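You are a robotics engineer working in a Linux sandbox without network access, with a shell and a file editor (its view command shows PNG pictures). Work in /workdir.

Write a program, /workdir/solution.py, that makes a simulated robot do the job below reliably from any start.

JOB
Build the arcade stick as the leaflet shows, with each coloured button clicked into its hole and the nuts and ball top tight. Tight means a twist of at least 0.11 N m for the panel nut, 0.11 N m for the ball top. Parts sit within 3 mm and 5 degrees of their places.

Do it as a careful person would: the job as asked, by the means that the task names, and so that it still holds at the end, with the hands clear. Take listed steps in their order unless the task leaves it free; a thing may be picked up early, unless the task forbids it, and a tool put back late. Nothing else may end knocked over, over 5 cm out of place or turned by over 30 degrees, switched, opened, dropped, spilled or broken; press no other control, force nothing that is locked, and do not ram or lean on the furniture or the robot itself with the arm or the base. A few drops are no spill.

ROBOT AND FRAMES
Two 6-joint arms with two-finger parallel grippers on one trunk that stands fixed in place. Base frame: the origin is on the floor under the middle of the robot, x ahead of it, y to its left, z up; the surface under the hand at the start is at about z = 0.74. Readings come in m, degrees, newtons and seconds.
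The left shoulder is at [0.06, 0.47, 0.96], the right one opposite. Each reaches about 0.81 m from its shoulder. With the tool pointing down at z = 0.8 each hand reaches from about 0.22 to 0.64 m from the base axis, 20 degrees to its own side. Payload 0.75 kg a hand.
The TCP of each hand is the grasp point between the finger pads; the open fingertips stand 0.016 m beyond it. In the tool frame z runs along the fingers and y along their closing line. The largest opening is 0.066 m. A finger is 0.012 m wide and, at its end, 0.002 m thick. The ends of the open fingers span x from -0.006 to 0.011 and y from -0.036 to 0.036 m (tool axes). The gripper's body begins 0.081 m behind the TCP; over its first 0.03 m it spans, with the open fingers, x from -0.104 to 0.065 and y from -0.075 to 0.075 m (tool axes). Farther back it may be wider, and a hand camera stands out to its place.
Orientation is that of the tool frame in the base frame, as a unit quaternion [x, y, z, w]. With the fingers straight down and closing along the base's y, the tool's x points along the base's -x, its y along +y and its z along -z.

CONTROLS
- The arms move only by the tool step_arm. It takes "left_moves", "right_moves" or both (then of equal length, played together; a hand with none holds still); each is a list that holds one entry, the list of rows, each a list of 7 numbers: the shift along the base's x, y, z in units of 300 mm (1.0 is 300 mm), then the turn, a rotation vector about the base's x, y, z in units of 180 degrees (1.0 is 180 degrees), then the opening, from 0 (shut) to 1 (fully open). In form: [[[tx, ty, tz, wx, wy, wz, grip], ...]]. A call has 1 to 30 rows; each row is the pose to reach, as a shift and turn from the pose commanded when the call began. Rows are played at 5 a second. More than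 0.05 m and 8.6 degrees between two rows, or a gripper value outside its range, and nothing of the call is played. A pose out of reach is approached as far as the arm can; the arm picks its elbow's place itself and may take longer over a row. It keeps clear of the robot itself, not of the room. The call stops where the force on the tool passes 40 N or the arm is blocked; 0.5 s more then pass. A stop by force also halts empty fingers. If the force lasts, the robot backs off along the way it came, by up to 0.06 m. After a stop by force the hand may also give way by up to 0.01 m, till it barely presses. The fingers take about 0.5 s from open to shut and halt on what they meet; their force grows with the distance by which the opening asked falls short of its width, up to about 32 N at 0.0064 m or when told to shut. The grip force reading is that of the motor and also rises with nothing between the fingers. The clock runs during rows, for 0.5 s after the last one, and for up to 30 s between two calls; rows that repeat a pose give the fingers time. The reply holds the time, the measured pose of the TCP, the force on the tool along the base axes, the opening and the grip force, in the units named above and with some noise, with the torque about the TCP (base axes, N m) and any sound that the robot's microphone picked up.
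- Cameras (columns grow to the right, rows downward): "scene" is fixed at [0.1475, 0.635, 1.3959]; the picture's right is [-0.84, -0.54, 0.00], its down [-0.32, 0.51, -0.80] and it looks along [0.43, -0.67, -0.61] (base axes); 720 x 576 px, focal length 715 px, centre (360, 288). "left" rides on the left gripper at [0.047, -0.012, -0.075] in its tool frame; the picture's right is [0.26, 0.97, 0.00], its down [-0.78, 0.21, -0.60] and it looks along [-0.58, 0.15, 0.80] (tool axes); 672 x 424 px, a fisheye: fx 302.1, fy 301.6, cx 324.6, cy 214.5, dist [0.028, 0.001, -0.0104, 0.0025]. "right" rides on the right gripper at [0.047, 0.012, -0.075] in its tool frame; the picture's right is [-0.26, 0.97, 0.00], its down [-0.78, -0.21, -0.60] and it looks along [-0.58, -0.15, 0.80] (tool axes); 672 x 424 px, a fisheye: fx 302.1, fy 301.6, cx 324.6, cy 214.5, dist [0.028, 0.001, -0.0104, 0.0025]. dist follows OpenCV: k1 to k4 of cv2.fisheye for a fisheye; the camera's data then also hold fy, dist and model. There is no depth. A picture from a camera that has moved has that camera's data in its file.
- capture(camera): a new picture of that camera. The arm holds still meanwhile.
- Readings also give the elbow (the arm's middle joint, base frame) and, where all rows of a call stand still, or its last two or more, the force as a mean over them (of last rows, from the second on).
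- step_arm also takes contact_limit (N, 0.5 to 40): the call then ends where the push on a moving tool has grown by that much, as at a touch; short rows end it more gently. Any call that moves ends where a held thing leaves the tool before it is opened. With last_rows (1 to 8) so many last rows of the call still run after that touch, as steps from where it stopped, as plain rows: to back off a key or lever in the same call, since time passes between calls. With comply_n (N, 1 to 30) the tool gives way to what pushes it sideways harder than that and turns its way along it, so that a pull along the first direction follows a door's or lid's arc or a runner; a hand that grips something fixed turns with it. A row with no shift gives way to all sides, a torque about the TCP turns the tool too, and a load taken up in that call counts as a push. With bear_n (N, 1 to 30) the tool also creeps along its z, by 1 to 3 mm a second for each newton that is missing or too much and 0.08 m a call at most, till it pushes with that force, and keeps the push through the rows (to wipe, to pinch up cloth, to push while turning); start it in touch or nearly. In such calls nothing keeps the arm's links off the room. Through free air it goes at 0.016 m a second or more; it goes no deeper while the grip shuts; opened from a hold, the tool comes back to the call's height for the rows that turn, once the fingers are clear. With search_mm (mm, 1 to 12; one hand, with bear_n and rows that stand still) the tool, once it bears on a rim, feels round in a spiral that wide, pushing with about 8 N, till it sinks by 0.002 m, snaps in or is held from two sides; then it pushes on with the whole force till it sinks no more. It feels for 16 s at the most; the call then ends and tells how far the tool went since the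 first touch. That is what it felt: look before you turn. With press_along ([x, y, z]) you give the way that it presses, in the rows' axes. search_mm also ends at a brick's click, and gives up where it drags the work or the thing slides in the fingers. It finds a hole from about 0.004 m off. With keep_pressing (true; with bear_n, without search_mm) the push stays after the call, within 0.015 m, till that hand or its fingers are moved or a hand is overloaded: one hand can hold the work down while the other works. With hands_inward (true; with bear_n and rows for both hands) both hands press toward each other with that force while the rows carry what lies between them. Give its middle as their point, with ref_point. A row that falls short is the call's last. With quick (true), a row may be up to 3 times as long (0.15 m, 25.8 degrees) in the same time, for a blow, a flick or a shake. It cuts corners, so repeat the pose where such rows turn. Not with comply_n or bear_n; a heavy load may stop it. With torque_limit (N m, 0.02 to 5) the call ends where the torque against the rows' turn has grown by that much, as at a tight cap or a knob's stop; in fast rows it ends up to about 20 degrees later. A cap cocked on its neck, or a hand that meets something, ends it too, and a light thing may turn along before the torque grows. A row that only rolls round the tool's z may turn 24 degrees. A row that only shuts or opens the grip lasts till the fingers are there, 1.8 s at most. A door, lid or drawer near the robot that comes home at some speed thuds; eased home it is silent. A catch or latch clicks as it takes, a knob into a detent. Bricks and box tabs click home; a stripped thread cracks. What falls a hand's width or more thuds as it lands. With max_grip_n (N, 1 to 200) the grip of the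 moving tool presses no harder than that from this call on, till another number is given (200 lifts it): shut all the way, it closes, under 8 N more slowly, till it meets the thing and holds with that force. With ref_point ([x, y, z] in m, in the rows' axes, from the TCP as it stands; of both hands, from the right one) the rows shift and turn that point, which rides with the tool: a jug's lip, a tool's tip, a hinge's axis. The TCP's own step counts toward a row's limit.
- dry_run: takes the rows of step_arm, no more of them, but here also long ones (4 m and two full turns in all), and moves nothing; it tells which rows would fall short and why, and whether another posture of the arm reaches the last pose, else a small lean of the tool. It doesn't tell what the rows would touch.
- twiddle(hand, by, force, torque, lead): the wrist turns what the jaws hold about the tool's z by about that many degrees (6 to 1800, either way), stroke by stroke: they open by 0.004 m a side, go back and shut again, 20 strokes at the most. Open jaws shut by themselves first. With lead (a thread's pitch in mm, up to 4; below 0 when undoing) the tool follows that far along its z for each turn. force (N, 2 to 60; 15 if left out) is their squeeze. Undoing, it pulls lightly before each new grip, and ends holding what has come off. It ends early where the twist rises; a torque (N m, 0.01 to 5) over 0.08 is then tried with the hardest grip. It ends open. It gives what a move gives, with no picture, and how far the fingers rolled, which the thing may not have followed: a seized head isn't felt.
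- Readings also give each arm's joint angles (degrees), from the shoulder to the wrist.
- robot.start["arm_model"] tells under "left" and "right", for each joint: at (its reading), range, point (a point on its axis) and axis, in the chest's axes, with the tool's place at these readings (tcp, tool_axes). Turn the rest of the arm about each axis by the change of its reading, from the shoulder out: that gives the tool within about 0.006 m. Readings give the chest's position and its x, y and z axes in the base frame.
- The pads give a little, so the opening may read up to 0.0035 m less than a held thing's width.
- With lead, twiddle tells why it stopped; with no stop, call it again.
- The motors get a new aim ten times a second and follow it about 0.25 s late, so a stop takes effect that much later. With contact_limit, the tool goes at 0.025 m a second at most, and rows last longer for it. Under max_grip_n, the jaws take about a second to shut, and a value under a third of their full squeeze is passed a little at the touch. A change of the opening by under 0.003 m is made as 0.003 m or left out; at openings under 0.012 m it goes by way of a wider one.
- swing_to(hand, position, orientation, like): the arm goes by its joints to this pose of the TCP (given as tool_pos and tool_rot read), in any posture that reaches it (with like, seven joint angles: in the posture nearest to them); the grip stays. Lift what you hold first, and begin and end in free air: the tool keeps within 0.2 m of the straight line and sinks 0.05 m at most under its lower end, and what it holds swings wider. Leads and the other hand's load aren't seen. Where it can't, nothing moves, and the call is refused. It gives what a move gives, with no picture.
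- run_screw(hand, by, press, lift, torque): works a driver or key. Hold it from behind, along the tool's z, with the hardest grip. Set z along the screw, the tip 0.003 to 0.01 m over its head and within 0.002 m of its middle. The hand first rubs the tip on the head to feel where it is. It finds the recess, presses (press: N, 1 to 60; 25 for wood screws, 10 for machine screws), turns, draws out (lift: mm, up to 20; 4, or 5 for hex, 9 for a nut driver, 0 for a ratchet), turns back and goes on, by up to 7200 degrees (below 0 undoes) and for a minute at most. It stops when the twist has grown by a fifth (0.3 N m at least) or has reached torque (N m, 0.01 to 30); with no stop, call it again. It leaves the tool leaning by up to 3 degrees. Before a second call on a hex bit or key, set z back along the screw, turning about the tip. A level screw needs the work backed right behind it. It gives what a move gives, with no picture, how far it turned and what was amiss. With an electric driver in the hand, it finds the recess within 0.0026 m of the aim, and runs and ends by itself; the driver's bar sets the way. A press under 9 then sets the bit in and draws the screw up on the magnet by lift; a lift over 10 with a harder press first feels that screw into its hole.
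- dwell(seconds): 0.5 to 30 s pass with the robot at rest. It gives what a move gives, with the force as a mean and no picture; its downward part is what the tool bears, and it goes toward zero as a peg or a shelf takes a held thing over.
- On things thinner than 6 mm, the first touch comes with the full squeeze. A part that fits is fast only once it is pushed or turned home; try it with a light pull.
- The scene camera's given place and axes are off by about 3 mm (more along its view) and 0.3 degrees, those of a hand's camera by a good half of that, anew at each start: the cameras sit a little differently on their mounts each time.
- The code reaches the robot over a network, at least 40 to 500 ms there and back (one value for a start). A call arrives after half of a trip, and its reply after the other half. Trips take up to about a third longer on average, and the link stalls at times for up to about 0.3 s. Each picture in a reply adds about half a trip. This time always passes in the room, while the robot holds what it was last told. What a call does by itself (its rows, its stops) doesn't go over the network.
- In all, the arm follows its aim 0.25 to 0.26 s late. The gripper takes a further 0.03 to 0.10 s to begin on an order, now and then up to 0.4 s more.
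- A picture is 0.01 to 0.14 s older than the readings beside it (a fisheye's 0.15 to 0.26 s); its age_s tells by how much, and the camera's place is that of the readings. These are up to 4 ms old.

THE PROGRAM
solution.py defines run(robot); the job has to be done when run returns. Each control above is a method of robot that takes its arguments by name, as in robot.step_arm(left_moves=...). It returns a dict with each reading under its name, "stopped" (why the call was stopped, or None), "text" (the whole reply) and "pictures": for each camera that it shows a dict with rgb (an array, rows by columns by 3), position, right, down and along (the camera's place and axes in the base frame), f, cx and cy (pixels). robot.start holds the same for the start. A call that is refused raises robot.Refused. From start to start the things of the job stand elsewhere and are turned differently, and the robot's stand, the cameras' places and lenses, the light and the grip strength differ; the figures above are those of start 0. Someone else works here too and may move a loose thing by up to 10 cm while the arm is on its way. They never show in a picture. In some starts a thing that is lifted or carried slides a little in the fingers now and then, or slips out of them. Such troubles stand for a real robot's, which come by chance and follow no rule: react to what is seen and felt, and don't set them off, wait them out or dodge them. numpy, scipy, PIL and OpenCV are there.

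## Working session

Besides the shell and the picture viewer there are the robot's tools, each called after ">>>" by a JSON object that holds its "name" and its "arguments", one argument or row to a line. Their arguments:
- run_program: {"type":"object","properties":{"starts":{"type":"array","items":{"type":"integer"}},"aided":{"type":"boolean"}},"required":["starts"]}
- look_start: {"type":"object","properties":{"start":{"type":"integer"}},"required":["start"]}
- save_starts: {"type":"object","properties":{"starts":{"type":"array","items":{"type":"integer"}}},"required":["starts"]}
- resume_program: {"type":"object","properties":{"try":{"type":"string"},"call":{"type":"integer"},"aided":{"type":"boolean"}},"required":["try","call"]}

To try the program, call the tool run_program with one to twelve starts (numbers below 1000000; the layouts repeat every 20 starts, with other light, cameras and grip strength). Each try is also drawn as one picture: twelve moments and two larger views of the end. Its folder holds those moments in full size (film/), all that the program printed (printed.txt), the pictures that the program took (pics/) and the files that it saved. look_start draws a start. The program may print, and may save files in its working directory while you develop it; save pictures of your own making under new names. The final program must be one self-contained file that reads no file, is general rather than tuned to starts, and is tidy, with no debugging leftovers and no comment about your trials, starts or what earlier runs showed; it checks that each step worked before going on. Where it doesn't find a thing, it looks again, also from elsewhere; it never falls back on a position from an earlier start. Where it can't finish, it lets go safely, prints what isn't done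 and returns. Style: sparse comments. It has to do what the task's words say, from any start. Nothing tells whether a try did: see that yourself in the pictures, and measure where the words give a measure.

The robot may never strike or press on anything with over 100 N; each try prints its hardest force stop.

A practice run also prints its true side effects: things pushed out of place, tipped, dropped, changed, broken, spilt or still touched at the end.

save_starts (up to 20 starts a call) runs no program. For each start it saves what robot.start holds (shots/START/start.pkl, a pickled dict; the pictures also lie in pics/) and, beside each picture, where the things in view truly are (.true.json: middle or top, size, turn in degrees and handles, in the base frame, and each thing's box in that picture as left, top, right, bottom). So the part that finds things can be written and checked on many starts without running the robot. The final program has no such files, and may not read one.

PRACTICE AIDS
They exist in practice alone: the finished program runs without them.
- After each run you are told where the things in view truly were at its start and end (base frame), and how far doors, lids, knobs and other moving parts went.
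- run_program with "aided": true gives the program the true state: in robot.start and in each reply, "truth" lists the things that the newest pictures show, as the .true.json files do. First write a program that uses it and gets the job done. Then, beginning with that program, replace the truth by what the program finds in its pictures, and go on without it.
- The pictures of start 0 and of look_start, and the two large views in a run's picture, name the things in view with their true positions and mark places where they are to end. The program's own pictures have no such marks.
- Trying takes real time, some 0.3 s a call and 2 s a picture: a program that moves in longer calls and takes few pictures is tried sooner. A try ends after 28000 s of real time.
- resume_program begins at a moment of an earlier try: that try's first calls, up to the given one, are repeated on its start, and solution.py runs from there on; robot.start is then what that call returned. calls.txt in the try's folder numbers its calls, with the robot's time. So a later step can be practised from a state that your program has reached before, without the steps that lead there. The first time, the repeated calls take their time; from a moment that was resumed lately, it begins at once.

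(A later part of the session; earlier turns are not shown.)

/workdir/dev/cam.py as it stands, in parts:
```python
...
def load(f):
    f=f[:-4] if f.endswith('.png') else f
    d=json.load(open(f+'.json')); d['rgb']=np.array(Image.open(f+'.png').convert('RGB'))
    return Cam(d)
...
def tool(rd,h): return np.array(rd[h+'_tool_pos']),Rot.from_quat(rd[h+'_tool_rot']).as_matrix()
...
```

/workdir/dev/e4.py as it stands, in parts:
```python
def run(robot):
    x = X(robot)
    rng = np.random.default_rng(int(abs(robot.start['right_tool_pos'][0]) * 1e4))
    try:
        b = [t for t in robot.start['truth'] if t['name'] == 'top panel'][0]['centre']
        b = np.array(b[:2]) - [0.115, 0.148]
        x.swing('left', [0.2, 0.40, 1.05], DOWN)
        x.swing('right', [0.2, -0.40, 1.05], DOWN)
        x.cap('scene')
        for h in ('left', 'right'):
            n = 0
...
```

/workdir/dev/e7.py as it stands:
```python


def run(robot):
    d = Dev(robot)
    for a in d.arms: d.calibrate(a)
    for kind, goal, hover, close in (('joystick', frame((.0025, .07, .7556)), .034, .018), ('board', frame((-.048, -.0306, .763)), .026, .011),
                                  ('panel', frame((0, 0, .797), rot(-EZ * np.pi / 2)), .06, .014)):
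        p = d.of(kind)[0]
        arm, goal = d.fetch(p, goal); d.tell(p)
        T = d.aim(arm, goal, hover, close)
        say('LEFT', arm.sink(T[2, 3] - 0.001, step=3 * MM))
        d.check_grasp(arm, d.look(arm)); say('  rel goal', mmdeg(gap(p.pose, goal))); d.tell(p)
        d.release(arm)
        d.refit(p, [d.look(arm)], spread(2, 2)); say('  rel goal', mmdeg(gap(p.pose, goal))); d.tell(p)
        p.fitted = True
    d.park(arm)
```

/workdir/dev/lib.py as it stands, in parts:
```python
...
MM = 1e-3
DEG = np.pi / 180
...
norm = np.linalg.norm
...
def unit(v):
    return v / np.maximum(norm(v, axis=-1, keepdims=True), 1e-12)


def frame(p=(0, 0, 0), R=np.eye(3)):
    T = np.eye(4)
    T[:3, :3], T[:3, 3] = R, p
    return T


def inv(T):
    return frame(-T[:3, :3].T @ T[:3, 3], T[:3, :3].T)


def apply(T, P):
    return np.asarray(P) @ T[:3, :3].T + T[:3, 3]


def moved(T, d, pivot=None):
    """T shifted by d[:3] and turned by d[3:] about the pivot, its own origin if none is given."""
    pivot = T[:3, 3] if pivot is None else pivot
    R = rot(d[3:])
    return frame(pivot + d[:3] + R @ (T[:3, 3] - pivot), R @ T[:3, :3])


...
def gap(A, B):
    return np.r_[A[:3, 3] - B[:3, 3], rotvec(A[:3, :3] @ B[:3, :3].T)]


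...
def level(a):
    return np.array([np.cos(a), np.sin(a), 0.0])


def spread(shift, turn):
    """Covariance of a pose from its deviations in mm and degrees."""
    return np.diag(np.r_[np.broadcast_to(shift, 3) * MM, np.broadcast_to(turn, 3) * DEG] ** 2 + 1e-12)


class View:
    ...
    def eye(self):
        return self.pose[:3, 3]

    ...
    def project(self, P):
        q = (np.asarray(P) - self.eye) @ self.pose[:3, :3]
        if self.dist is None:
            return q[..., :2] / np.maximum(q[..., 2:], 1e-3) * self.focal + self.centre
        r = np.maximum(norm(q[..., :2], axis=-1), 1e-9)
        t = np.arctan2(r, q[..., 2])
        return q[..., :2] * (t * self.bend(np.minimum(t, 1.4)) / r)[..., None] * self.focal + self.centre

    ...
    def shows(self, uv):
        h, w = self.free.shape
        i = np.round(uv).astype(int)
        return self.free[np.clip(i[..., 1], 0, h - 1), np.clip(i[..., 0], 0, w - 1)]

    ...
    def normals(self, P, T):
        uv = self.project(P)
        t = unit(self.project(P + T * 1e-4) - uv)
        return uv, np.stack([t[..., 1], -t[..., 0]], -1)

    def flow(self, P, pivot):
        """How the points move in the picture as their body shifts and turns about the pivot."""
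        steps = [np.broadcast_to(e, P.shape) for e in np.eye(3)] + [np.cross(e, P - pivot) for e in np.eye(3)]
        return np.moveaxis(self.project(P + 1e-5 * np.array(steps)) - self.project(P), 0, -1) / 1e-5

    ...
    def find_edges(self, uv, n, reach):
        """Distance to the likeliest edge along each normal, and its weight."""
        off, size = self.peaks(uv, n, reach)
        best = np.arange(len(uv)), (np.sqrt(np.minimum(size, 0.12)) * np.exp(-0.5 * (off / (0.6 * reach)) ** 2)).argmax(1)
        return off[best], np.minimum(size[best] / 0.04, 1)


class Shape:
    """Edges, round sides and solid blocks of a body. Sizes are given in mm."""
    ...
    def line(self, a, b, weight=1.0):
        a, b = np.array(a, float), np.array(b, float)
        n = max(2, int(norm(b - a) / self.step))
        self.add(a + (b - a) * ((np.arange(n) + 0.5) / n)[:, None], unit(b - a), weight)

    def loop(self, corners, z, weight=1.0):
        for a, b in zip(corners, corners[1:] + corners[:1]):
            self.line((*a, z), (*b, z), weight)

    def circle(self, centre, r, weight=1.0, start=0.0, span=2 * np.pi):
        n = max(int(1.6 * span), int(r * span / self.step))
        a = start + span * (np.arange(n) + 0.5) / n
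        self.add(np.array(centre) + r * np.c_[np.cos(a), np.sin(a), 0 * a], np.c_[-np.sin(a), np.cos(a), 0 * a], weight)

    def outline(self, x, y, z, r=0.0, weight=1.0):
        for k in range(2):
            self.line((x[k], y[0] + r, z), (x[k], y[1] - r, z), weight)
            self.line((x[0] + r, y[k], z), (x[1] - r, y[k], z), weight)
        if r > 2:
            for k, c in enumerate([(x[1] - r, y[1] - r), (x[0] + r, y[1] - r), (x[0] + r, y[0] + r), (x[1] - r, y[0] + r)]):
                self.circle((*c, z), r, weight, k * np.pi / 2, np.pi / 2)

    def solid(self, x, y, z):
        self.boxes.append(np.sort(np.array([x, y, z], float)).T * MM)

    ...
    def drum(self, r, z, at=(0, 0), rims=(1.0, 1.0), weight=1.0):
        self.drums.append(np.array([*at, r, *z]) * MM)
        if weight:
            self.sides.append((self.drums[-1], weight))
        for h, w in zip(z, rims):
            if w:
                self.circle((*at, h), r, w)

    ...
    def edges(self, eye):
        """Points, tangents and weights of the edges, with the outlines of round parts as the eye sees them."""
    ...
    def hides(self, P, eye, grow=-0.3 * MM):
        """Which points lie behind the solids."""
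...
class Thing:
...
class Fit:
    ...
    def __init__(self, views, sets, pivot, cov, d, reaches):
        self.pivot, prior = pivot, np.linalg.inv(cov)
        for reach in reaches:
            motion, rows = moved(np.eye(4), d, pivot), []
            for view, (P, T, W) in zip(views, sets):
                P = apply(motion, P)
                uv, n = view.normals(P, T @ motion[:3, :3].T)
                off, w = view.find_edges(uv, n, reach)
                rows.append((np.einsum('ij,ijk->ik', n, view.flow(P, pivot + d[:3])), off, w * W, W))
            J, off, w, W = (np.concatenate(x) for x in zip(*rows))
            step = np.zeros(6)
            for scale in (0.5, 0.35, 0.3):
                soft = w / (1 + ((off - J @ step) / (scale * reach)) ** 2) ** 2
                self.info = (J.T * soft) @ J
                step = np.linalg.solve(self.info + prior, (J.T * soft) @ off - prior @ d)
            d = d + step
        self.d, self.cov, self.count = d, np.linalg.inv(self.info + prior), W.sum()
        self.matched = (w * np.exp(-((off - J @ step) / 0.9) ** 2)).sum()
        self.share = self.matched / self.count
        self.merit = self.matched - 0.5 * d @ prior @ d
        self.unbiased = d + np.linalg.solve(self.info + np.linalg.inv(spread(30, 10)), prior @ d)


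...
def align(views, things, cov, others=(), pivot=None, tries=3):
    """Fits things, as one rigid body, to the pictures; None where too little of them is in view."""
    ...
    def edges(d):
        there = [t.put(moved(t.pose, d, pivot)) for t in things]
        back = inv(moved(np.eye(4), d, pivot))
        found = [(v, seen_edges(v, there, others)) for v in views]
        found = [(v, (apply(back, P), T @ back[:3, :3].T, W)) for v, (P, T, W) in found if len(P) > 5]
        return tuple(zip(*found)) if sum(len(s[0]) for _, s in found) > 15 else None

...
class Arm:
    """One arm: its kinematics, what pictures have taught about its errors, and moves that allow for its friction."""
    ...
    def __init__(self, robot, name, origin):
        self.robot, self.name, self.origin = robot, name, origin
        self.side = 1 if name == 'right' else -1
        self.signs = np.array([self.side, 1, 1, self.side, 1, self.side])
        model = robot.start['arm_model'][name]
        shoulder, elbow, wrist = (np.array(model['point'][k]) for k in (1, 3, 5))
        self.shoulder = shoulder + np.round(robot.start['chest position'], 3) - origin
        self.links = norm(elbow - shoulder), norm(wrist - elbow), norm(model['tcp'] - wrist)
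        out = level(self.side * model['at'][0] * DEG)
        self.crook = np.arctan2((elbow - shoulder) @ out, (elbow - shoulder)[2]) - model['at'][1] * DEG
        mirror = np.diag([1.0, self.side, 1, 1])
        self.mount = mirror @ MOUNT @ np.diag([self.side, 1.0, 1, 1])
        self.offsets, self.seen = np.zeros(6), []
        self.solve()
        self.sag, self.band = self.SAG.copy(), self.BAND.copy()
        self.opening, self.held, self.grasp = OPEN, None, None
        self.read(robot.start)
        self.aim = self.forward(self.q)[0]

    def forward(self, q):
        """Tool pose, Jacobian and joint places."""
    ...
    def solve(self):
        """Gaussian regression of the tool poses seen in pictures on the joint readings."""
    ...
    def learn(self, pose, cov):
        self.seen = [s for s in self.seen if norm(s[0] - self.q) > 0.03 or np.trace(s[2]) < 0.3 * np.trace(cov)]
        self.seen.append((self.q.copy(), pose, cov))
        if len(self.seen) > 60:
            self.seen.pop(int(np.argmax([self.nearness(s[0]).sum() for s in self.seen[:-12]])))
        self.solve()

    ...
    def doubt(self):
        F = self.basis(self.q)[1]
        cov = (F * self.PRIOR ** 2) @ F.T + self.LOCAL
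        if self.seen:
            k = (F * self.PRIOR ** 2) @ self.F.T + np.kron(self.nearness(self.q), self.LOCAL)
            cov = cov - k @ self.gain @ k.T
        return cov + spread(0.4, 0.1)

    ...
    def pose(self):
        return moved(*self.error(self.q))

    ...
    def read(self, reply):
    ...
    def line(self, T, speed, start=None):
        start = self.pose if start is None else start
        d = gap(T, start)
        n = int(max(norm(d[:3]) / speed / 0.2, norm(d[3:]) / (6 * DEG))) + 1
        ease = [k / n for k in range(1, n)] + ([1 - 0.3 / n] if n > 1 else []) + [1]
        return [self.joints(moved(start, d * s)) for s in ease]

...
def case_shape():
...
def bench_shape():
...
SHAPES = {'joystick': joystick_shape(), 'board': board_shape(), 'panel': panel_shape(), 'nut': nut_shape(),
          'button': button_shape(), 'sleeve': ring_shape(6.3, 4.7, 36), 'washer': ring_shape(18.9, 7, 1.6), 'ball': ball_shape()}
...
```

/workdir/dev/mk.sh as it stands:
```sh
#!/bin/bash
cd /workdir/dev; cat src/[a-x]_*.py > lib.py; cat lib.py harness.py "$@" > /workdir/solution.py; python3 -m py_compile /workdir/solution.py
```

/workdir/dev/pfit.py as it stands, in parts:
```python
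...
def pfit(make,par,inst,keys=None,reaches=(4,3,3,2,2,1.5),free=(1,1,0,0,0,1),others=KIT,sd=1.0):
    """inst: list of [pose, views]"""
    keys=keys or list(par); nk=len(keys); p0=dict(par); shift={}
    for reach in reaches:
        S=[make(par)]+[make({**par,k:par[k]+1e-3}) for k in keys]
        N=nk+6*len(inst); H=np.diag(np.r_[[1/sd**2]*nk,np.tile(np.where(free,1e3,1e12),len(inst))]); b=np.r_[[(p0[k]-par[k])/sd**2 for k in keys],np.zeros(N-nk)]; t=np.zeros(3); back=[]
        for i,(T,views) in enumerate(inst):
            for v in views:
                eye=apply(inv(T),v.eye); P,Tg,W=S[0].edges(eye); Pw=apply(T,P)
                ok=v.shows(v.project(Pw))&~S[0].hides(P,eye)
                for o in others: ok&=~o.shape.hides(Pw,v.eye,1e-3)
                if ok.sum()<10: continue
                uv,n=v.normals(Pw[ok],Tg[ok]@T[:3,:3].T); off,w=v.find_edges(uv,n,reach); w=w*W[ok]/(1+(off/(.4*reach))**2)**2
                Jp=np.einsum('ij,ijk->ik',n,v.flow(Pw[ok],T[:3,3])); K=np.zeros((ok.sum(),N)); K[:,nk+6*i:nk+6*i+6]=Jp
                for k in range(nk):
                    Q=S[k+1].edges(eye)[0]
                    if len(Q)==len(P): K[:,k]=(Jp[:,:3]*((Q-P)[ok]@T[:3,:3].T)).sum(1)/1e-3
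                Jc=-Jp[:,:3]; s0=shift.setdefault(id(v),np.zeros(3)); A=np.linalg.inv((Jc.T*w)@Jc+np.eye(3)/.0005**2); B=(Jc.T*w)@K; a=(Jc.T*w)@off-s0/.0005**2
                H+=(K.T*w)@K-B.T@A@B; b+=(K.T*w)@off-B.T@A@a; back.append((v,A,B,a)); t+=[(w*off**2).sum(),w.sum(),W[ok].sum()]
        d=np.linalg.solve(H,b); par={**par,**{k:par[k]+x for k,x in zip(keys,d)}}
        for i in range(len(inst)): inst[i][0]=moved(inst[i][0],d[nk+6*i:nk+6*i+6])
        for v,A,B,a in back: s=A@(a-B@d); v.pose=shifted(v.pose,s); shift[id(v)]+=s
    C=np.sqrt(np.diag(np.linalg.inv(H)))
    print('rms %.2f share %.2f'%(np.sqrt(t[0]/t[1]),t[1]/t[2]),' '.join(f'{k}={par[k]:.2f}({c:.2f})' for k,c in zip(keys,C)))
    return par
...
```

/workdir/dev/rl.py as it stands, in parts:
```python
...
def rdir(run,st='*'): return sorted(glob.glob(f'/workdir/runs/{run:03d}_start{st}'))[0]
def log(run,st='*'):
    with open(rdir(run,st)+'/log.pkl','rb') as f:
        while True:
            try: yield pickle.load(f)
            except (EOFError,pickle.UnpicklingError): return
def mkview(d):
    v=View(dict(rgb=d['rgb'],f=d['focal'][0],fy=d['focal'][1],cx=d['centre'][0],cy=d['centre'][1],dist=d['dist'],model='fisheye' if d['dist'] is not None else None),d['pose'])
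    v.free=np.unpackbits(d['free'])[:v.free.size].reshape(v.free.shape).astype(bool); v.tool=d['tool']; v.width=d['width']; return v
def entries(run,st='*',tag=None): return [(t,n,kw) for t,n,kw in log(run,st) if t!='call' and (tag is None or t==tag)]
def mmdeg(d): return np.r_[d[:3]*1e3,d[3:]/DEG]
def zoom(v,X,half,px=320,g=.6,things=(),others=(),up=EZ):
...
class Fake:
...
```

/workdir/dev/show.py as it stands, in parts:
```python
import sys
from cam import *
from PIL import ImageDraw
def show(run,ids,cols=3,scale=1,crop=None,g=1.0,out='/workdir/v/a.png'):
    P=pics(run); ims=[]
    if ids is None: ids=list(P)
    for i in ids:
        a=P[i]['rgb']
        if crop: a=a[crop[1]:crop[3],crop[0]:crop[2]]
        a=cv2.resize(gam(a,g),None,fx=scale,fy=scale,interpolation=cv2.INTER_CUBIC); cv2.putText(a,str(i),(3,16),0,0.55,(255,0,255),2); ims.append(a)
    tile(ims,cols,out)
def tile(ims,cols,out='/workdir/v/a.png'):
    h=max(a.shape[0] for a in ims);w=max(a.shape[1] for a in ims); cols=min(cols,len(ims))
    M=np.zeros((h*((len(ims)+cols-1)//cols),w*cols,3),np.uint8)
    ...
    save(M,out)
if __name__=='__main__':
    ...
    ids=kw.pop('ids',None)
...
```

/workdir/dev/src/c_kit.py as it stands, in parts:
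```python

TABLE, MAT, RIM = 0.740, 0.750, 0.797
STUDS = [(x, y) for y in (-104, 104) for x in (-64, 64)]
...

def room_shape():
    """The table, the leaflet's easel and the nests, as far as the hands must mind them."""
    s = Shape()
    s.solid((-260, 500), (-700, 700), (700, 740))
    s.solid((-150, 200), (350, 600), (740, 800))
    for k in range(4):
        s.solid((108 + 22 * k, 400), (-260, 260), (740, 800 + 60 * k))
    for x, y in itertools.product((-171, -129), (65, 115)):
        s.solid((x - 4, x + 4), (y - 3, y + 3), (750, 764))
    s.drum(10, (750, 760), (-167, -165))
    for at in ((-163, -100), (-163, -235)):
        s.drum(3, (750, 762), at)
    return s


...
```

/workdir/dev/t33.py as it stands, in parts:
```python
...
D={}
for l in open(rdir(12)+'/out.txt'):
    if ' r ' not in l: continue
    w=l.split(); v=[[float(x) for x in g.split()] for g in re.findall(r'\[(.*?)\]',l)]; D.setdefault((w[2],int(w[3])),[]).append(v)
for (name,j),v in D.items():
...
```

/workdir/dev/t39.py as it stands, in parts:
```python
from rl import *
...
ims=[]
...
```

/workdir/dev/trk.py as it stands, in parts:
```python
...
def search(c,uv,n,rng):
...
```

```bash
cd /workdir/dev; cat > t40.py <<'E'
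from rl import *
import sys
K=[Thing('f',s,frame()) for s in (case_shape(),bench_shape())]
def allviews(run,sts):
    out=[]
    for st in sts:
        for t,n,kw in entries(run,st,'look'):
            v=mkview(kw['view']); v.st,v.n,v.hand,v.q=st,n,kw['hand'],kw['q']; v.parts=[Thing(k,SHAPES[k],T,c) for k,T,c in kw['parts']]; v.maps=None; out.append(v)
    return out
def best(V,X,n,el=(0,90),way=None,r=.012):
    X=np.array(X,float); c=[]
    for v in V:
        d=v.eye-X; e=np.arcsin(d[2]/norm(d))/DEG
        if way is not None and unit(d*(1,1,0))@level(way*DEG)<.5: continue
        if el[0]<=e<=el[1] and v.shows(v.project(X+r*np.vstack([np.eye(3),-np.eye(3)]))).all() and not K[0].shape.hides(X[None],v.eye,-.002)[0]: c.append((norm(d),v))
    return [v for _,v in sorted(c,key=lambda x:x[0])[:n]]
if __name__=='__main__':
    V=allviews(15,(26,34)); ims=[]
    for X,half,el,way in (((.0025,.07,.765),.04,(40,90),None),((-.064,.104,.8),.018,(20,90),None),((-.048,.0074,.763),.012,(40,90),None),((-.081,.1,.76),.04,(10,70),180),((-.081,0,.775),.06,(10,70),180),((0,-.125,.76),.06,(10,70),-90)):
        for v in best(V,X,2,el,way): ims.append(zoom(v,X,half,330,.5,K))
    tile(ims,4)
E
python3 t40.py
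```

```text
(no output)
```

View /workdir/v/a.png

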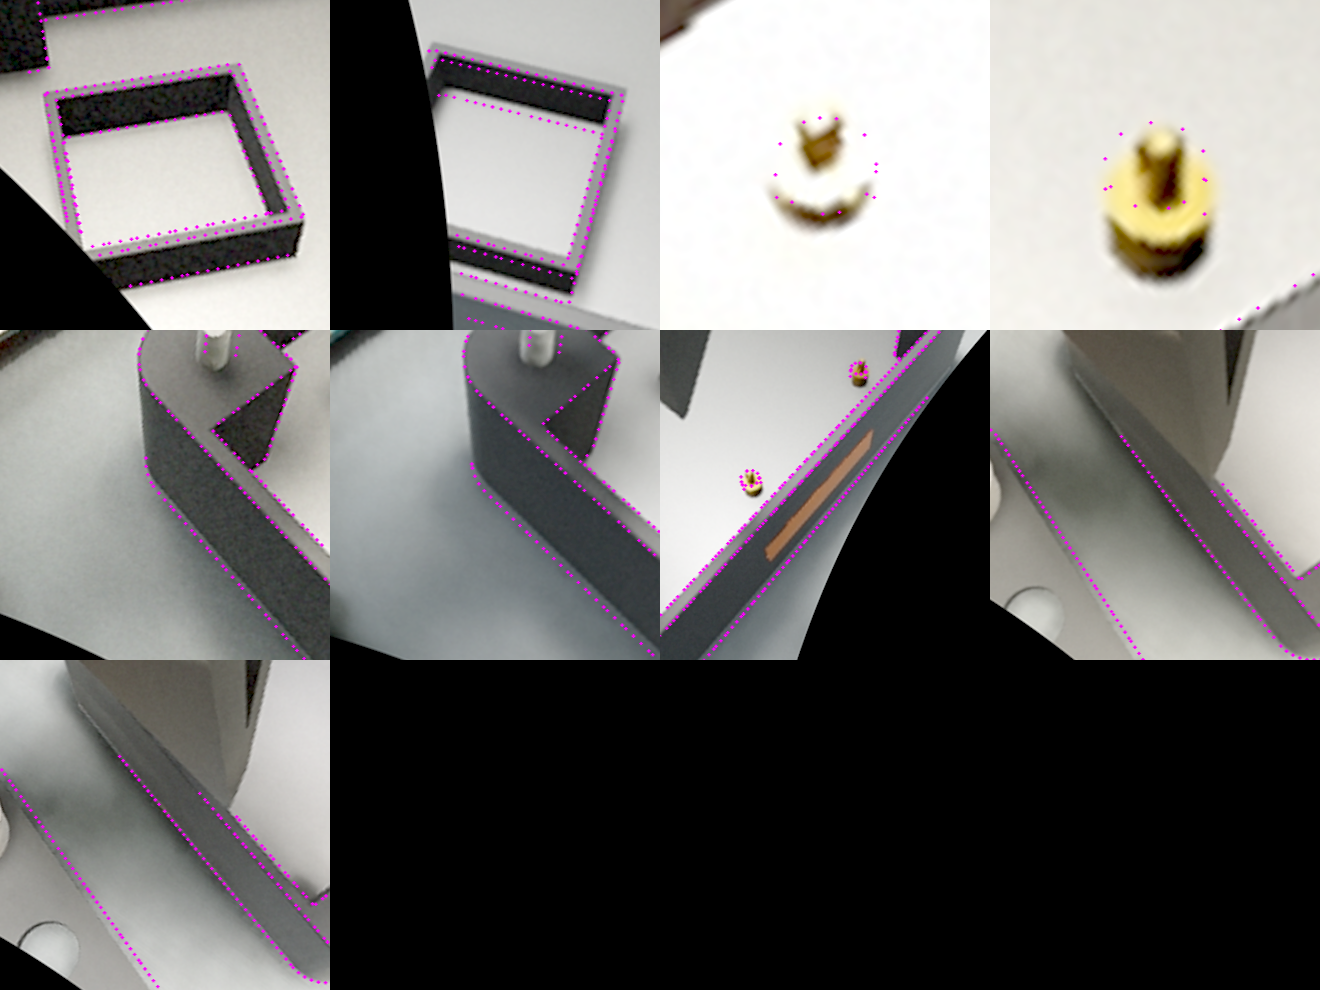

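```bash
cd /workdir/dev; cat > ba2.py <<'E'
from t40 import *
PAR=dict(x=79.3,y=119.4,xi=75.5,yi=115.6,r=14,bx=53.2,by=93.2,floor=755.6,foot=750,fx=79.3,fy=119.4,pcx=2.5,pcy=70,pox=25.5,poy=25.5,pix=23,piy=23,ptop=770.5,
 sr=3,sx=64,sy=104,stop=807,str_=2.5,qx=-48,qy0=7.4,qy1=-68.6,qr=3.7,qtop=763,
 mx0=-204.5,mx1=94,my0=-330.2,my1=329.2,mz=750,tx0=-63,tx1=85.3,ty0=-313.7,ty1=-160.7,tz=753,ly0=-30,ly1=30,lz0=768,lz1=780,lx=-79.8)
def make(p):
    s=Shape(); s.step=2.5; s.names=[]; g=type('G',(),p)
    def tag(n): s.names+= [n]*(len(s.P)-len(s.names))
    s.outline((-g.x,g.x),(-g.y,g.y),797,g.r); tag('rim')
    s.outline((-g.fx,g.fx),(-g.fy,g.fy),g.foot,g.r,.5); tag('foot')
    quarter=[(g.xi,g.by),(g.bx,g.by),(g.bx,g.yi)]
    inner=[(a*q[0],b*q[1]) for a,b in((1,1),(-1,1),(-1,-1),(1,-1)) for q in quarter[::a*b]]
    s.loop(inner,797); tag('inner'); s.loop(inner,g.floor); tag('floor')
    for a in(1,-1):
        for b in(1,-1):
            s.line((a*g.bx,b*g.by,g.floor),(a*g.bx,b*g.by,797),.5); tag('post_edge')
            s.circle((a*g.sx,b*g.sy,g.stop),g.str_); tag('studtop')
            s.drum(g.sr,(797,g.stop),(a*g.sx,b*g.sy),(0,0),1); s.drum(g.r,(750,797),(a*(g.x-g.r),b*(g.y-g.r)),(0,0),0)
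            s.solid((a*g.bx,a*g.xi),(b*g.by,b*g.yi),(750,797))
        s.solid((a*g.x,a*g.xi),(g.r-g.y,g.y-g.r),(750,797)); s.solid((g.r-g.x,g.x-g.r),(a*g.y,a*g.yi),(750,797))
        s.solid((g.pcx+a*g.pix,g.pcx+a*g.pox),(g.pcy-g.poy,g.pcy+g.poy),(g.floor,g.ptop)); s.solid((g.pcx-g.pox,g.pcx+g.pox),(g.pcy+a*g.piy,g.pcy+a*g.poy),(g.floor,g.ptop))
    s.solid((-g.xi,g.xi),(-g.yi,g.yi),(750,g.floor))
    for n,(hx,hy,z) in dict(p_ot=(g.pox,g.poy,g.ptop),p_it=(g.pix,g.piy,g.ptop),p_ob=(g.pox,g.poy,g.floor),p_ib=(g.pix,g.piy,g.floor)).items():
        s.outline((g.pcx-hx,g.pcx+hx),(g.pcy-hy,g.pcy+hy),z); tag(n)
    for y in(g.qy0,g.qy1): s.drum(g.qr,(g.floor,g.qtop),(g.qx,y),(1,1),1); tag('post')
    s.outline((g.mx0,g.mx1),(g.my0,g.my1),g.mz); tag('mat'); s.outline((g.tx0,g.tx1),(g.ty0,g.ty1),g.tz); tag('tray')
    c=[(g.lx,g.ly0,g.lz0),(g.lx,g.ly1,g.lz0),(g.lx,g.ly1,g.lz1),(g.lx,g.ly0,g.lz1)]
    for a,b in zip(c,c[1:]+c[:1]): s.line(a,b)
    tag('label')
    return s
def ba(V,par,keys,reaches,lens=True,verbose=True):
    p0=dict(par); nk=len(keys); cams=sorted({(v.st,v.hand) for v in V}); NL=5
    for v in V:
        if not hasattr(v,'pose0'): v.pose0=v.pose.copy(); v.l0=np.r_[v.focal,v.centre,v.dist[0]]; v.dist=np.array(v.dist)
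    for reach in reaches:
        S=[make(par)]+[make({**par,k:par[k]+1e-4}) for k in keys]; N=nk+NL*len(cams)
        H=np.diag(np.r_[[1/2.**2]*nk,np.tile([1/3**2]*4+[1/.02**2],len(cams))*(1 if lens else 1e12)]); b=np.zeros(N); back=[]; st={}; rad=[]
        for v in V:
            P,T,W=S[0].edges(v.eye); uv=v.project(P); ln=np.cumsum(np.minimum(norm(v.project(P+T*2.5e-3)-uv,axis=1)/3,1))
            ok=np.nonzero(v.shows(uv)&(np.diff(np.floor(ln),prepend=0)>0))[0]; ok=ok[~S[0].hides(P[ok],v.eye)]
            for o in v.parts: ok=ok[~o.shape.hides(apply(inv(o.pose),P[ok]),apply(inv(o.pose),v.eye),1e-3)]
            uv,n=v.normals(P[ok],T[ok]); off,w0=v.find_edges(uv,n,reach); w=w0*W[ok]/(1+(off/(.4*reach))**2)**2
            Jp=np.einsum('ij,ijk->ik',n,v.flow(P[ok],v.eye)); K=np.zeros((len(ok),N))
            for k in range(nk):
                Q=S[k+1].edges(v.eye)[0]
                if len(Q)==len(P): K[:,k]=(Jp[:,:3]*(Q-P)[ok]).sum(1)/1e-4
            c=nk+NL*cams.index((v.st,v.hand)); m=(uv-v.centre)/v.focal; K[:,c:c+2]=n*m; K[:,c+2:c+4]=n; K[:,c+4]=(n*m*v.focal).sum(1)*(m**2).sum(1)
            Jc=-Jp; pr=np.linalg.inv(spread(5,2)); A=np.linalg.inv((Jc.T*w)@Jc+pr); B=(Jc.T*w)@K; a=(Jc.T*w)@off
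            H+=(K.T*w)@K-B.T@A@B; b+=(K.T*w)@off-B.T@A@a; back.append((v,A,B,a))
            names=np.array(S[0].names+['sides']*(len(P)-len(S[0].names)))[ok]
            for nm in set(names): i=names==nm; st.setdefault(nm,np.zeros(3)); st[nm]+=[i.sum(),(w0*np.exp(-(off/.9)**2))[i].sum(),(w0>0)[i].sum()]
            rad.append(np.c_[uv,n,off,w])
        d=np.linalg.solve(H,b); par={**par,**{k:par[k]+x for k,x in zip(keys,d)}}
        for v,A,B,a in back:
            v.pose=moved(v.pose,A@(a-B@d)); c=nk+NL*cams.index((v.st,v.hand)); v.focal=v.focal+d[c:c+2]; v.centre=v.centre+d[c+2:c+4]; v.dist[0]+=d[c+4]
        t=sum(st.values()); print(reach,'share %.3f'%(t[1]/t[0]),flush=True)
    C=np.sqrt(np.diag(np.linalg.inv(H)))
    print(' '.join(f'{k}={par[k]:.2f}({c:.2f})' for k,c in zip(keys,C))); print(' '.join(f'{k}:{int(x[0])}/{x[1]/x[0]:.2f}' for k,x in st.items()))
    for c in cams:
        v=[v for v in V if (v.st,v.hand)==c][0]; print(c,v.l0,(np.r_[v.focal,v.centre,v.dist[0]]-v.l0)*[1,1,1,1,100])
    return par,np.vstack(rad)
if __name__=='__main__':
    V=allviews(15,(7,26,34))
    for v in V: del v.smooth; v.gx=v.gx.astype(np.float32); 
    keys=[k for k in PAR if k not in('sy','sx')]
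    par,_=ba(V,PAR,keys,(5,4,3,3,2,2),False); par,rad=ba(V,par,keys,(3,3,2,2,2,2),True)
    pickle.dump((par,rad,[(v.st,v.n,v.pose,v.focal,v.centre,v.dist) for v in V]),open('ba2.pkl','wb'))
E
time python3 ba2.py
```

```text
5 share 0.567
4 share 0.636
3 share 0.677
3 share 0.709
2 share 0.717
2 share 0.724
x=77.88(0.02) y=117.92(0.03) xi=74.18(0.02) yi=114.25(0.03) r=12.87(0.08) bx=52.18(0.02) by=92.22(0.03) floor=755.12(0.02) foot=749.07(0.24) fx=77.18(0.13) fy=117.70(0.06) pcx=1.96(0.01) pcy=69.99(0.02) pox=25.48(0.02) poy=25.49(0.02) pix=22.63(0.02) piy=22.64(0.02) ptop=769.05(0.03) sr=2.72(0.03) stop=807.00(0.04) str_=2.15(0.02) qx=-48.06(0.03) qy0=7.86(0.04) qy1=-68.09(0.05) qr=3.88(0.02) qtop=760.94(0.08) mx0=-204.61(0.09) mx1=94.55(0.05) my0=-329.83(0.15) my1=329.65(0.29) mz=746.56(0.08) tx0=-62.18(0.04) tx1=84.26(0.08) ty0=-311.48(0.14) ty1=-159.12(0.06) tz=751.93(0.08) ly0=-30.24(0.15) ly1=30.37(0.14) lz0=768.82(0.18) lz1=782.14(0.17) lx=-78.59(0.05)
rim:16758/0.69 post:2556/0.54 floor:12400/0.85 studtop:1937/0.50 p_ot:5513/0.66 post_edge:2598/0.44 p_ob:2785/0.85 mat:9636/0.79 p_ib:2307/0.82 inner:16631/0.85 p_it:4995/0.77 sides:1866/0.48 foot:3305/0.27 tray:5682/0.63 label:1666/0.70
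(7, 'left') [302.1  301.6  324.6  214.5    0.03] [ 0. -0. -0.  0. -0.]
(7, 'right') [302.1  301.6  324.6  214.5    0.03] [ 0. -0.  0.  0. -0.]
(26, 'left') [302.1  301.6  324.6  214.5    0.03] [ 0. -0. -0.  0. -0.]
(26, 'right') [302.1  301.6  324.6  214.5    0.03] [ 0. -0.  0. -0. -0.]
(34, 'left') [302.1  301.6  324.6  214.5    0.03] [-0.  0. -0. -0. -0.]
(34, 'right') [302.1  301.6  324.6  214.5    0.03] [ 0. -0. -0. -0.  0.]
3 share 0.730
3 share 0.734
2 share 0.734
2 share 0.735
2 share 0.731
2 share 0.735
x=77.77(0.02) y=117.78(0.03) xi=74.09(0.02) yi=114.12(0.03) r=12.83(0.08) bx=52.11(0.02) by=92.11(0.02) floor=755.14(0.02) foot=749.23(0.25) fx=77.19(0.15) fy=117.55(0.07) pcx=1.97(0.01) pcy=69.95(0.02) pox=25.46(0.02) poy=25.47(0.02) pix=22.60(0.02) piy=22.61(0.02) ptop=769.03(0.03) sr=2.89(0.03) stop=806.94(0.04) str_=2.11(0.02) qx=-48.02(0.03) qy0=7.92(0.04) qy1=-68.01(0.05) qr=3.89(0.02) qtop=760.83(0.08) mx0=-204.37(0.09) mx1=94.41(0.05) my0=-329.42(0.16) my1=329.26(0.32) mz=746.69(0.09) tx0=-62.11(0.04) tx1=84.19(0.08) ty0=-311.13(0.14) ty1=-158.88(0.06) tz=751.98(0.09) ly0=-30.09(0.14) ly1=30.38(0.13) lz0=769.07(0.18) lz1=782.38(0.17) lx=-78.58(0.05)
rim:16537/0.70 post:2557/0.55 floor:12406/0.86 studtop:1931/0.55 p_ot:5514/0.66 post_edge:2576/0.43 p_ob:2794/0.85 mat:9651/0.79 p_ib:2311/0.83 inner:16640/0.86 p_it:4999/0.77 sides:1504/0.53 foot:2807/0.31 tray:5689/0.63 label:1669/0.70
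(7, 'left') [302.1  301.6  324.6  214.5    0.03] [-0.52 -1.02 -0.24 -0.44  0.06]
(7, 'right') [302.1  301.6  324.6  214.5    0.03] [ 0.47  0.46  0.43  0.81 -0.11]
(26, 'left') [302.1  301.6  324.6  214.5    0.03] [-0.18 -0.5  -0.11 -0.05 -0.08]
(26, 'right') [302.1  301.6  324.6  214.5    0.03] [ 0.07 -0.24  0.03 -0.71 -0.04]
(34, 'left') [302.1  301.6  324.6  214.5    0.03] [-0.74 -0.74 -0.51 -0.93  0.05]
(34, 'right') [302.1  301.6  324.6  214.5    0.03] [ 0.43 -0.06 -0.18 -0.59  0.02]
real	0m48.854s
user	1m30.808s
sys	0m1.838s
```

```bash
cd /workdir/dev; python3 - <<'E'
s=open('src/c_kit.py').read()
a=s.index("TABLE, MAT, RIM"); b=s.index("def room_shape")
s=s[:a]+'''TABLE, MAT, RIM = 0.740, 0.750, 0.800
STUDS = [(x, y) for y in (-104, 104) for x in (-64, 64)]
HOLES = [(u, v - 38 * near) for near in (0, 1) for u, v in ((-14, 20), (20, 32), (56, 32), (92, 26))]
COLOURS = ['blue', 'red', 'yellow', 'white', 'white', 'yellow', 'blue', 'red']
TRAY_HOLES = [(x, y) for y in (-182, -236, -290) for x in (-41, 11, 63) if (x, y) != (-41, -290)]
POCKET = (2, 70)
POSTS = [(-48, 8), (-48, -68)]


def case_shape():
    s = Shape()
    x, y, wall, top, floor = 77.9, 117.9, 3.8, 800, 758
    s.outline((-x, x), (-y, y), top, 13)
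    quarter = [(x - wall, 92.1), (52.1, 92.1), (52.1, y - wall)]
    inner = [(a * p[0], b * p[1]) for a, b in ((1, 1), (-1, 1), (-1, -1), (1, -1)) for p in quarter[::a * b]]
    s.loop(inner, top)
    s.loop(inner, floor)
    for a in (1, -1):
        s.solid((a * x, a * (x - wall)), (13 - y, y - 13), (750, top))
        s.solid((13 - x, x - 13), (a * y, a * (y - wall)), (750, top))
        s.solid((POCKET[0] + a * 22.6, POCKET[0] + a * 25.5), (POCKET[1] - 25.5, POCKET[1] + 25.5), (floor, 772))
        s.solid((POCKET[0] - 25.5, POCKET[0] + 25.5), (POCKET[1] + a * 22.6, POCKET[1] + a * 25.5), (floor, 772))
        s.line((-78.5, a * 30.2, 772), (-78.5, a * 30.2, 785.2), 0.7)
        s.line((-78.5, -30.2, 778.6 + a * 6.6), (-78.5, 30.2, 778.6 + a * 6.6), 0.7)
        for b in (1, -1):
            s.solid((a * 52.1, a * (x - wall)), (b * 92.1, b * (y - wall)), (750, top))
            s.line((a * 52.1, b * 92.1, floor), (a * 52.1, b * 92.1, top), 0.4)
            s.drum(13, (750, top), (a * (x - 13), b * (y - 13)), (0, 0), 0)
    s.solid((wall - x, x - wall), (wall - y, y - wall), (750, floor))
    for half, z in itertools.product((22.6, 25.5), (floor, 772)):
        s.outline((POCKET[0] - half, POCKET[0] + half), (POCKET[1] - half, POCKET[1] + half), z, 0, 0.8)
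    for at in STUDS:
        s.drum(2.8, (top, 809.3), at, (0, 0), 0.5)
        s.circle((*at, 810), 2.1, 0.5)
    for at in POSTS:
        s.drum(3.9, (floor, 764), at, (0.6, 0.6), 0.6)
    return s


def bench_shape():
    s = Shape()
    s.outline((-204.5, 94.5), (-329.6, 329.6), 749.7)
    s.solid((-204.5, 94.5), (-329.6, 329.6), (740, 749.7))
    s.outline((-62.1, 84.2), (-311.3, -159), 755, 0, 0.7)
    s.solid((-62.1, 84.2), (-311.3, -159), (750, 755))
    return s


'''+s[b:]
open('src/c_kit.py','w').write(s)
E
./mk.sh common.py e7.py; cat > t41.py <<'E'
from t40 import *
V=allviews(15,(7,26,34)); out=[]
for v in V:
    v.maps={}; M=K; O=v.parts; T0=v.pose
    f=align([v],M,spread(3,.8),O,v.tool[:3,3],4); v.maps=None
    if f: v.pose=inv(moved(np.eye(4),f.unbiased,f.pivot))@v.pose
    out.append((v.st,v.n,v.pose,f.share if f else 0,f.matched if f else 0,f.info if f else None,f.pivot if f else None))
print(np.sort([o[3] for o in out]).round(2))
pickle.dump(out,open('poses15.pkl','wb'))
E
python3 t41.py
```

```text
[0.58 0.59 0.6  0.61 0.62 0.63 0.63 0.63 0.64 0.64 0.65 0.66 0.67 0.67 0.67 0.68 0.68 0.68 0.69 0.69 0.69 0.69 0.69 0.7  0.7  0.7  0.71 0.71 0.72 0.72 0.72 0.72 0.72 0.72 0.72 0.72 0.72 0.72 0.73 0.73 0.73 0.73 0.73
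 0.73 0.73 0.74 0.74 0.74 0.74 0.74 0.75 0.75 0.75 0.75 0.75 0.75 0.75 0.76 0.76 0.76 0.76 0.76 0.76 0.76 0.76 0.76 0.77 0.77 0.77 0.77 0.77 0.78 0.78 0.78 0.78 0.78 0.79 0.79 0.79 0.79 0.79 0.79 0.8  0.8  0.8  0.8
 0.8  0.8  0.81 0.81 0.81 0.81 0.81 0.81 0.81 0.82 0.82 0.82 0.82 0.82 0.82 0.82 0.82 0.82 0.83 0.83 0.83 0.83 0.83 0.83 0.83 0.83 0.84 0.84 0.84 0.84 0.84 0.84 0.84 0.85 0.85 0.85 0.85 0.85 0.85 0.86 0.86 0.86 0.86
 0.86 0.86 0.86 0.87 0.87 0.87 0.87 0.88 0.88 0.88 0.89 0.89 0.89 0.89 0.89 0.9  0.91 0.92 0.93 0.94 0.96]
```

```bash
cd /workdir/dev; cat > t42.py <<'E'
from rl import *
import re
P=pickle.load(open('poses15.pkl','rb')); D={}
for st in(7,26,34):
    q={n:(kw['hand'],kw['q']) for t,n,kw in entries(15,st,'look')}
    for h in('left','right'):
        a=Arm(Fake(st),h,np.zeros(3)); d=np.array(re.search('mount '+h+r' \[(.*?)\]',open(rdir(15,st)+'/out.txt').read()).group(1).split(),float)*np.repeat([MM,DEG],3)
        mount=inv(moved(np.eye(4),d,a.mount[:3,3]))@a.mount; start=next(kw['reply'] for t,n,kw in log(15,st) if t=='call')
        D[st,h]=[(q[n][1],pose@inv(mount),np.linalg.inv(.4*info+np.linalg.inv(spread(30,10)))) for s,n,pose,sh,m,info,piv in P if s==st and q[n][0]==h]
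pickle.dump(D,open('D15.pkl','wb'))
E
python3 t42.py; cat > t43.py <<'E'
from rl import *
D=pickle.load(open('D15.pkl','rb'))
def seq(show=False):
    E=[];L=0
    for (st,h),obs in D.items():
        a=Arm(Fake(st),h,np.array([.45 if st==7 else .5,-.01,0])); row=[]
        for k,(q,T,c) in enumerate(obs):
            a.q=q; e=gap(T,a.pose); C=a.doubt()+c; m=e@np.linalg.solve(C,e); a.learn(T,c); row.append('%.1f/%.1f/%.0f'%(norm(e[:3])*1e3,norm(e[3:])/DEG,m))
            if k>=5: E.append(mmdeg(e))
        if show: print(st,h,*row); print('    ',a.offsets/DEG,a.theta[6:9]*1e3,a.theta[9:11]/DEG,a.theta[11:14]*1e3,a.theta[14:17]/DEG,a.theta[17:21],a.theta[21:]/DEG)
    print('median abs',np.median(np.abs(E),0),'rms',np.sqrt(np.mean(np.square(E),0)))
if __name__=='__main__': seq(True)
E
python3 t43.py
```

```text
7 left 1.0/0.6/0 2.8/0.1/1 0.8/0.0/0 1.4/0.4/2 0.2/0.2/1 0.3/0.1/0 0.4/0.1/1 0.3/0.1/0 0.5/0.4/2 0.1/0.0/0 0.4/0.1/0 0.4/0.1/0 1.0/0.5/1 0.2/0.1/0 0.4/0.1/0 0.2/0.1/0 1.6/0.3/4 0.9/0.2/2 0.3/0.1/0 0.5/0.2/1 0.3/0.1/0 0.3/0.1/0 0.4/0.1/0 0.5/0.1/1 0.3/0.1/0
     [-0.12  0.08 -0.35  0.54  0.14 -0.83] [-0.82 -0.62  1.24] [0.03 0.25] [ 1.43  0.2  -0.2 ] [ 0.12 -0.17 -0.01] [-0.  0.  0. -0.] [ 0.03 -0.03  0.03]
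7 right 8.1/3.3/4 2.6/0.7/3 2.0/0.5/4 1.6/0.3/3 0.9/0.3/2 1.6/0.3/3 0.3/0.2/1 1.0/0.1/2 0.7/0.2/1 14.9/2.4/329 0.3/0.3/3 1.6/0.1/4 5.2/0.5/41 0.6/0.1/1 3.2/0.4/20 9.2/1.0/140 0.5/0.2/1 1.6/0.3/6 10.6/1.3/308 0.6/0.1/1 0.9/0.0/2 0.7/0.2/2 0.9/0.1/1 0.8/0.1/1 0.6/0.1/1
     [-0.2   0.37 -0.43  1.22 -3.55 -0.15] [-11.07  -1.91   0.26] [-0.14 -0.26] [ 1.85  0.56 -0.46] [-0.14  0.23 -0.  ] [-0.01  0.03 -0.    0.01] [ 0.09 -0.06 -0.09]
26 left 8.4/4.9/6 2.7/0.3/1 1.1/0.1/1 1.8/0.7/6 0.2/0.0/0 0.4/0.1/0 0.5/0.1/0 0.4/0.1/0 0.8/0.2/2 0.9/0.2/1 0.4/0.1/1 0.5/0.1/1 0.3/0.1/0 1.0/0.2/1 0.1/0.0/0 0.6/0.2/0 0.4/0.1/0 0.8/0.3/3 0.5/0.3/1 0.4/0.1/0 0.6/0.2/1 0.3/0.1/0 0.4/0.1/0 0.6/0.2/1 0.5/0.1/1
     [ 0.89 -0.16 -0.25 -2.56  2.59 -1.81] [8.2  1.81 1.18] [-0.17  0.47] [ 1.36  0.1  -0.11] [ 0.1  -0.08 -0.01] [-0.    0.    0.   -0.01] [ 0.03 -0.01 -0.01]
26 right 3.1/4.8/5 2.1/0.4/2 0.6/0.3/1 1.1/0.4/2 0.8/0.3/2 0.4/0.1/1 0.9/0.1/1 0.7/0.3/1 0.2/0.2/1 0.9/0.1/2 0.5/0.1/1 0.6/0.2/2 0.4/0.3/1 0.5/0.1/1 0.1/0.1/0 0.7/0.2/1 0.3/0.1/0 2.9/0.5/18 0.2/0.0/0 0.6/0.2/2 0.2/0.1/0 0.6/0.5/5 0.3/0.0/0 0.3/0.2/1 0.4/0.1/1
     [ 1.22  0.46 -0.09 -4.    0.43 -0.48] [1.22 3.4  0.48] [-0.34 -0.33] [ 1.21  0.27 -0.06] [-0.08 -0.14 -0.  ] [-0.  0. -0. -0.] [-0.04 -0.03  0.01]
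34 left 6.8/5.9/6 2.6/0.2/2 1.9/0.2/2 0.8/0.2/1 0.5/0.1/0 0.7/0.1/1 0.5/0.1/0 0.7/0.2/1 0.6/0.1/1 0.6/0.1/1 1.3/0.3/6 0.6/0.1/1 0.6/0.1/1 1.1/0.2/2 0.2/0.1/1 0.5/0.2/1 0.6/0.1/1 0.9/0.3/3 0.4/0.1/1 0.3/0.0/0 0.9/0.2/2 0.4/0.2/1 0.8/0.1/1 0.5/0.3/1 1.6/0.2/5
     [ 1.4   0.16 -0.11 -4.02  1.33 -2.49] [3.31 2.55 0.42] [ 0.11 -0.39] [ 1.47 -0.04  0.01] [ 0.07 -0.01 -0.02] [ 0.  0. -0. -0.] [-0.03 -0.02  0.03]
34 right 4.4/6.8/7 2.9/0.2/1 2.1/0.3/2 1.5/0.3/2 0.5/0.4/2 0.6/0.1/1 0.8/0.2/1 1.1/0.4/3 0.9/0.2/2 0.3/0.2/1 0.7/0.2/1 1.1/0.1/2 0.5/0.1/1 1.0/0.0/2 0.6/0.1/1 0.6/0.2/1 0.4/0.1/0 3.4/0.7/23 1.1/0.0/2 0.2/0.1/0 0.9/0.2/2 0.6/0.5/6 0.2/0.1/0 0.8/0.2/2 1.4/0.1/4
     [ 0.36  0.27 -0.41 -0.64 -1.28 -6.11] [-5.93 -1.14  0.7 ] [-0.11 -0.07] [ 1.52  0.2  -0.22] [-0.05 -0.15 -0.04] [ 0. -0.  0. -0.] [ 0.02  0.03 -0.03]
median abs [0.32 0.2  0.24 0.06 0.08 0.05] rms [0.66 0.76 1.85 0.24 0.22 0.09]
```

```bash
cd /workdir/dev; cat > t44.py <<'E'
from t43 import *
for key,bad in (((7,'right'),(9,12,14,15,18)),((26,'right'),(17,21)),((34,'right'),(17,21))):
    obs=D[key]; a=Arm(Fake(key[0]),key[1],np.array([.45 if key[0]==7 else .5,-.01,0]))
    for k,(q,T,c) in enumerate(obs):
        if k not in bad: a.q=q; a.learn(T,c)
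    ns=[n for t,n,kw in entries(15,key[0],'look') if kw['hand']=='right']
    for k,(q,T,c) in enumerate(obs):
        a.q=q; e=gap(T,a.pose)
        if k in bad: print(key,k,ns[k],q/DEG,mmdeg(e),'joint',np.linalg.solve(a.forward(q)[1],e)/DEG,'sd',mmdeg(np.sqrt(np.diag(c))))
    print([round(q[5]/DEG) for q,_,_ in obs])
E
python3 t44.py
```

```text
(7, 'right') 9 136 [ 46.22  69.37  17.18  -0.43  80.69 130.2 ] [ 3.13  3.4  14.    1.6  -1.6  -0.07] joint [ 0.03 -4.21  6.12 -0.08 -4.17  0.13] sd [0.12 0.18 0.15 0.1  0.09 0.04]
(7, 'right') 12 145 [ 47.9   60.26  31.2   -0.77  72.52 -75.62] [ 0.17 -0.62 -0.12 -0.1   0.08  0.06] joint [-0.06  0.04 -0.07  0.03  0.15 -0.13] sd [0.37 0.61 0.29 0.21 0.21 0.13]
(7, 'right') 14 152 [45.74 54.17 43.32 -1.   86.42 86.92] [-0.31 -0.07  0.22  0.03 -0.01  0.  ] joint [ 0.01 -0.13  0.21  0.01 -0.11  0.01] sd [0.17 0.22 0.13 0.09 0.09 0.07]
(7, 'right') 15 155 [ 47.57  69.66  14.7   -0.8   78.44 -34.81] [-0.23 -1.21 -5.87 -0.62  0.54  0.02] joint [-0.06  3.66 -6.4   0.02  3.56 -0.13] sd [0.26 0.26 0.21 0.16 0.14 0.11]
(7, 'right') 18 164 [ 47.85  64.28  26.7   -0.87  72.72 129.62] [-1.5  -1.51 -1.06 -0.16  0.1   0.02] joint [ 0.02 -1.03  2.22 -0.03 -1.    0.01] sd [0.16 0.17 0.16 0.08 0.1  0.04]
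[0, 149, -71, -1, 59, -149, -7, -102, -32, 130, 44, 7, -76, -88, 87, -35, 46, 101, 130, 65, -109, 154, -60, -7, 44]
(26, 'right') 17 164 [38.81 23.57 94.25  5.   61.74 39.62] [ 0.36  2.73  0.68 -0.41 -0.21  0.07] joint [ 0.45  0.32 -0.7  -0.54  0.43  0.67] sd [0.37 0.46 0.3  0.1  0.16 0.08]
(26, 'right') 21 176 [36.09 49.83 54.79  4.61 65.38  6.93] [ 0.23 -0.08 -0.51  0.37 -0.26  0.19] joint [-0.08 -0.28  0.7   0.24 -0.83 -0.4 ] sd [0.52 0.09 0.25 0.09 0.28 0.09]
[0, 150, -70, 1, 60, 34, 61, -35, -60, 40, 113, -84, 14, 68, -70, 86, -138, 40, 149, 36, -35, 7, 66, -123, -27]
(34, 'right') 17 164 [39.52 25.01 92.17  1.12 64.67 44.89] [ 0.57  3.27  0.53 -0.6  -0.29  0.02] joint [ 0.57  0.47 -0.91 -0.71  0.58  0.88] sd [0.39 0.56 0.36 0.14 0.16 0.1 ]
(34, 'right') 21 176 [36.91 52.42 50.12  1.   69.61 12.73] [ 0.29 -0.08 -0.59  0.35 -0.29  0.26] joint [-0.07 -0.34  0.81  0.16 -0.91 -0.39] sd [0.55 0.1  0.26 0.1  0.29 0.09]
[0, 156, -64, 7, 66, 39, 66, -30, -55, 46, 118, -78, 20, 74, -65, 92, -132, 45, 155, 42, -30, 13, 71, -117, -21]
```

```bash
cd /workdir/dev; python3 - <<'E'
from rl import *
for t,n,kw in log(15,7):
    if t=='call' and n in (135,136,137,154,155,163,164): r=kw['reply']; print(n,kw['name'],r.get('clock'),r.get('right_joint angles'),r.get('right_wrist_force'),r.get('right_tool_pos'),r['stopped'],r['text'][-150:].replace('\n',' | ') if n==136 else '')
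print(Fake(7).start['arm_model']['right']); a=Arm(Fake(7),'right',np.zeros(3)); print(a.crook/DEG,a.links)
E
python3 t39.py 15 7 136
```

```text
135 step_arm 291.4 [46.2, 69.4, 0.0, 17.2, -0.4, 80.7, 130.2] [4.2, 4.4, -1.3] [0.5076, -0.005, 0.8333] None 
136 capture None None None None None taken
137 step_arm 293.5 [46.0, 56.4, 0.0, 36.6, 0.0, 73.8, 130.0] [-3.9, -3.7, -1.5] [0.4961, -0.0182, 0.8657] None 
154 step_arm 333.9 [47.6, 69.7, 0.0, 14.7, -0.8, 78.4, -34.8] [-3.7, -3.4, 1.0] [0.5071, 0.015, 0.8472] None 
155 capture None None None None None 
163 step_arm 352.1 [47.9, 64.3, 0.0, 26.7, -0.9, 72.7, 129.6] [2.1, 2.2, 0.6] [0.4998, 0.0116, 0.8397] None 
164 capture None None None None None 
{'at': [27.58, -20.72, 0.0, 117.8, -0.01, 83.7, 27.43], 'range': [[-175.0, 175.0], [-104.0, 70.0], [0.0, 0.0], [2.0, 178.0], [-175.0, 175.0], [-105.0, 126.0], [-175.0, 175.0]], 'point': [[0.06, -0.47, -0.048], [0.06, -0.47, 0.0], [0.06, -0.47, 0.0], [0.0153, -0.4934, 0.3017], [0.1912, -0.4015, 0.277], [0.2792, -0.3555, 0.2647], [0.2779, -0.3562, 0.16]], 'axis': [[0.0, 0.0, 1.0], [-0.463, 0.8863, 0.0], [0.0, 0.0, 0.0], [-0.463, 0.8863, 0.0], [0.8796, 0.4595, -0.1231], [-0.4631, 0.8863, -0.0002], [-0.0119, -0.0064, -0.9999]], 'slides': [False, False, False, False, False, False, False], 'tcp': [0.2769, -0.3568, 0.065], 'tool_axes': [[-0.9999, -0.0018, 0.0111], [-0.0019, 1.0, -0.0064], [-0.0111, -0.0064, -0.9999]]}
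11.226068837335552 (np.float64(0.30588975138111446), np.float64(0.3000476962084529), np.float64(0.19971747544969617))
```

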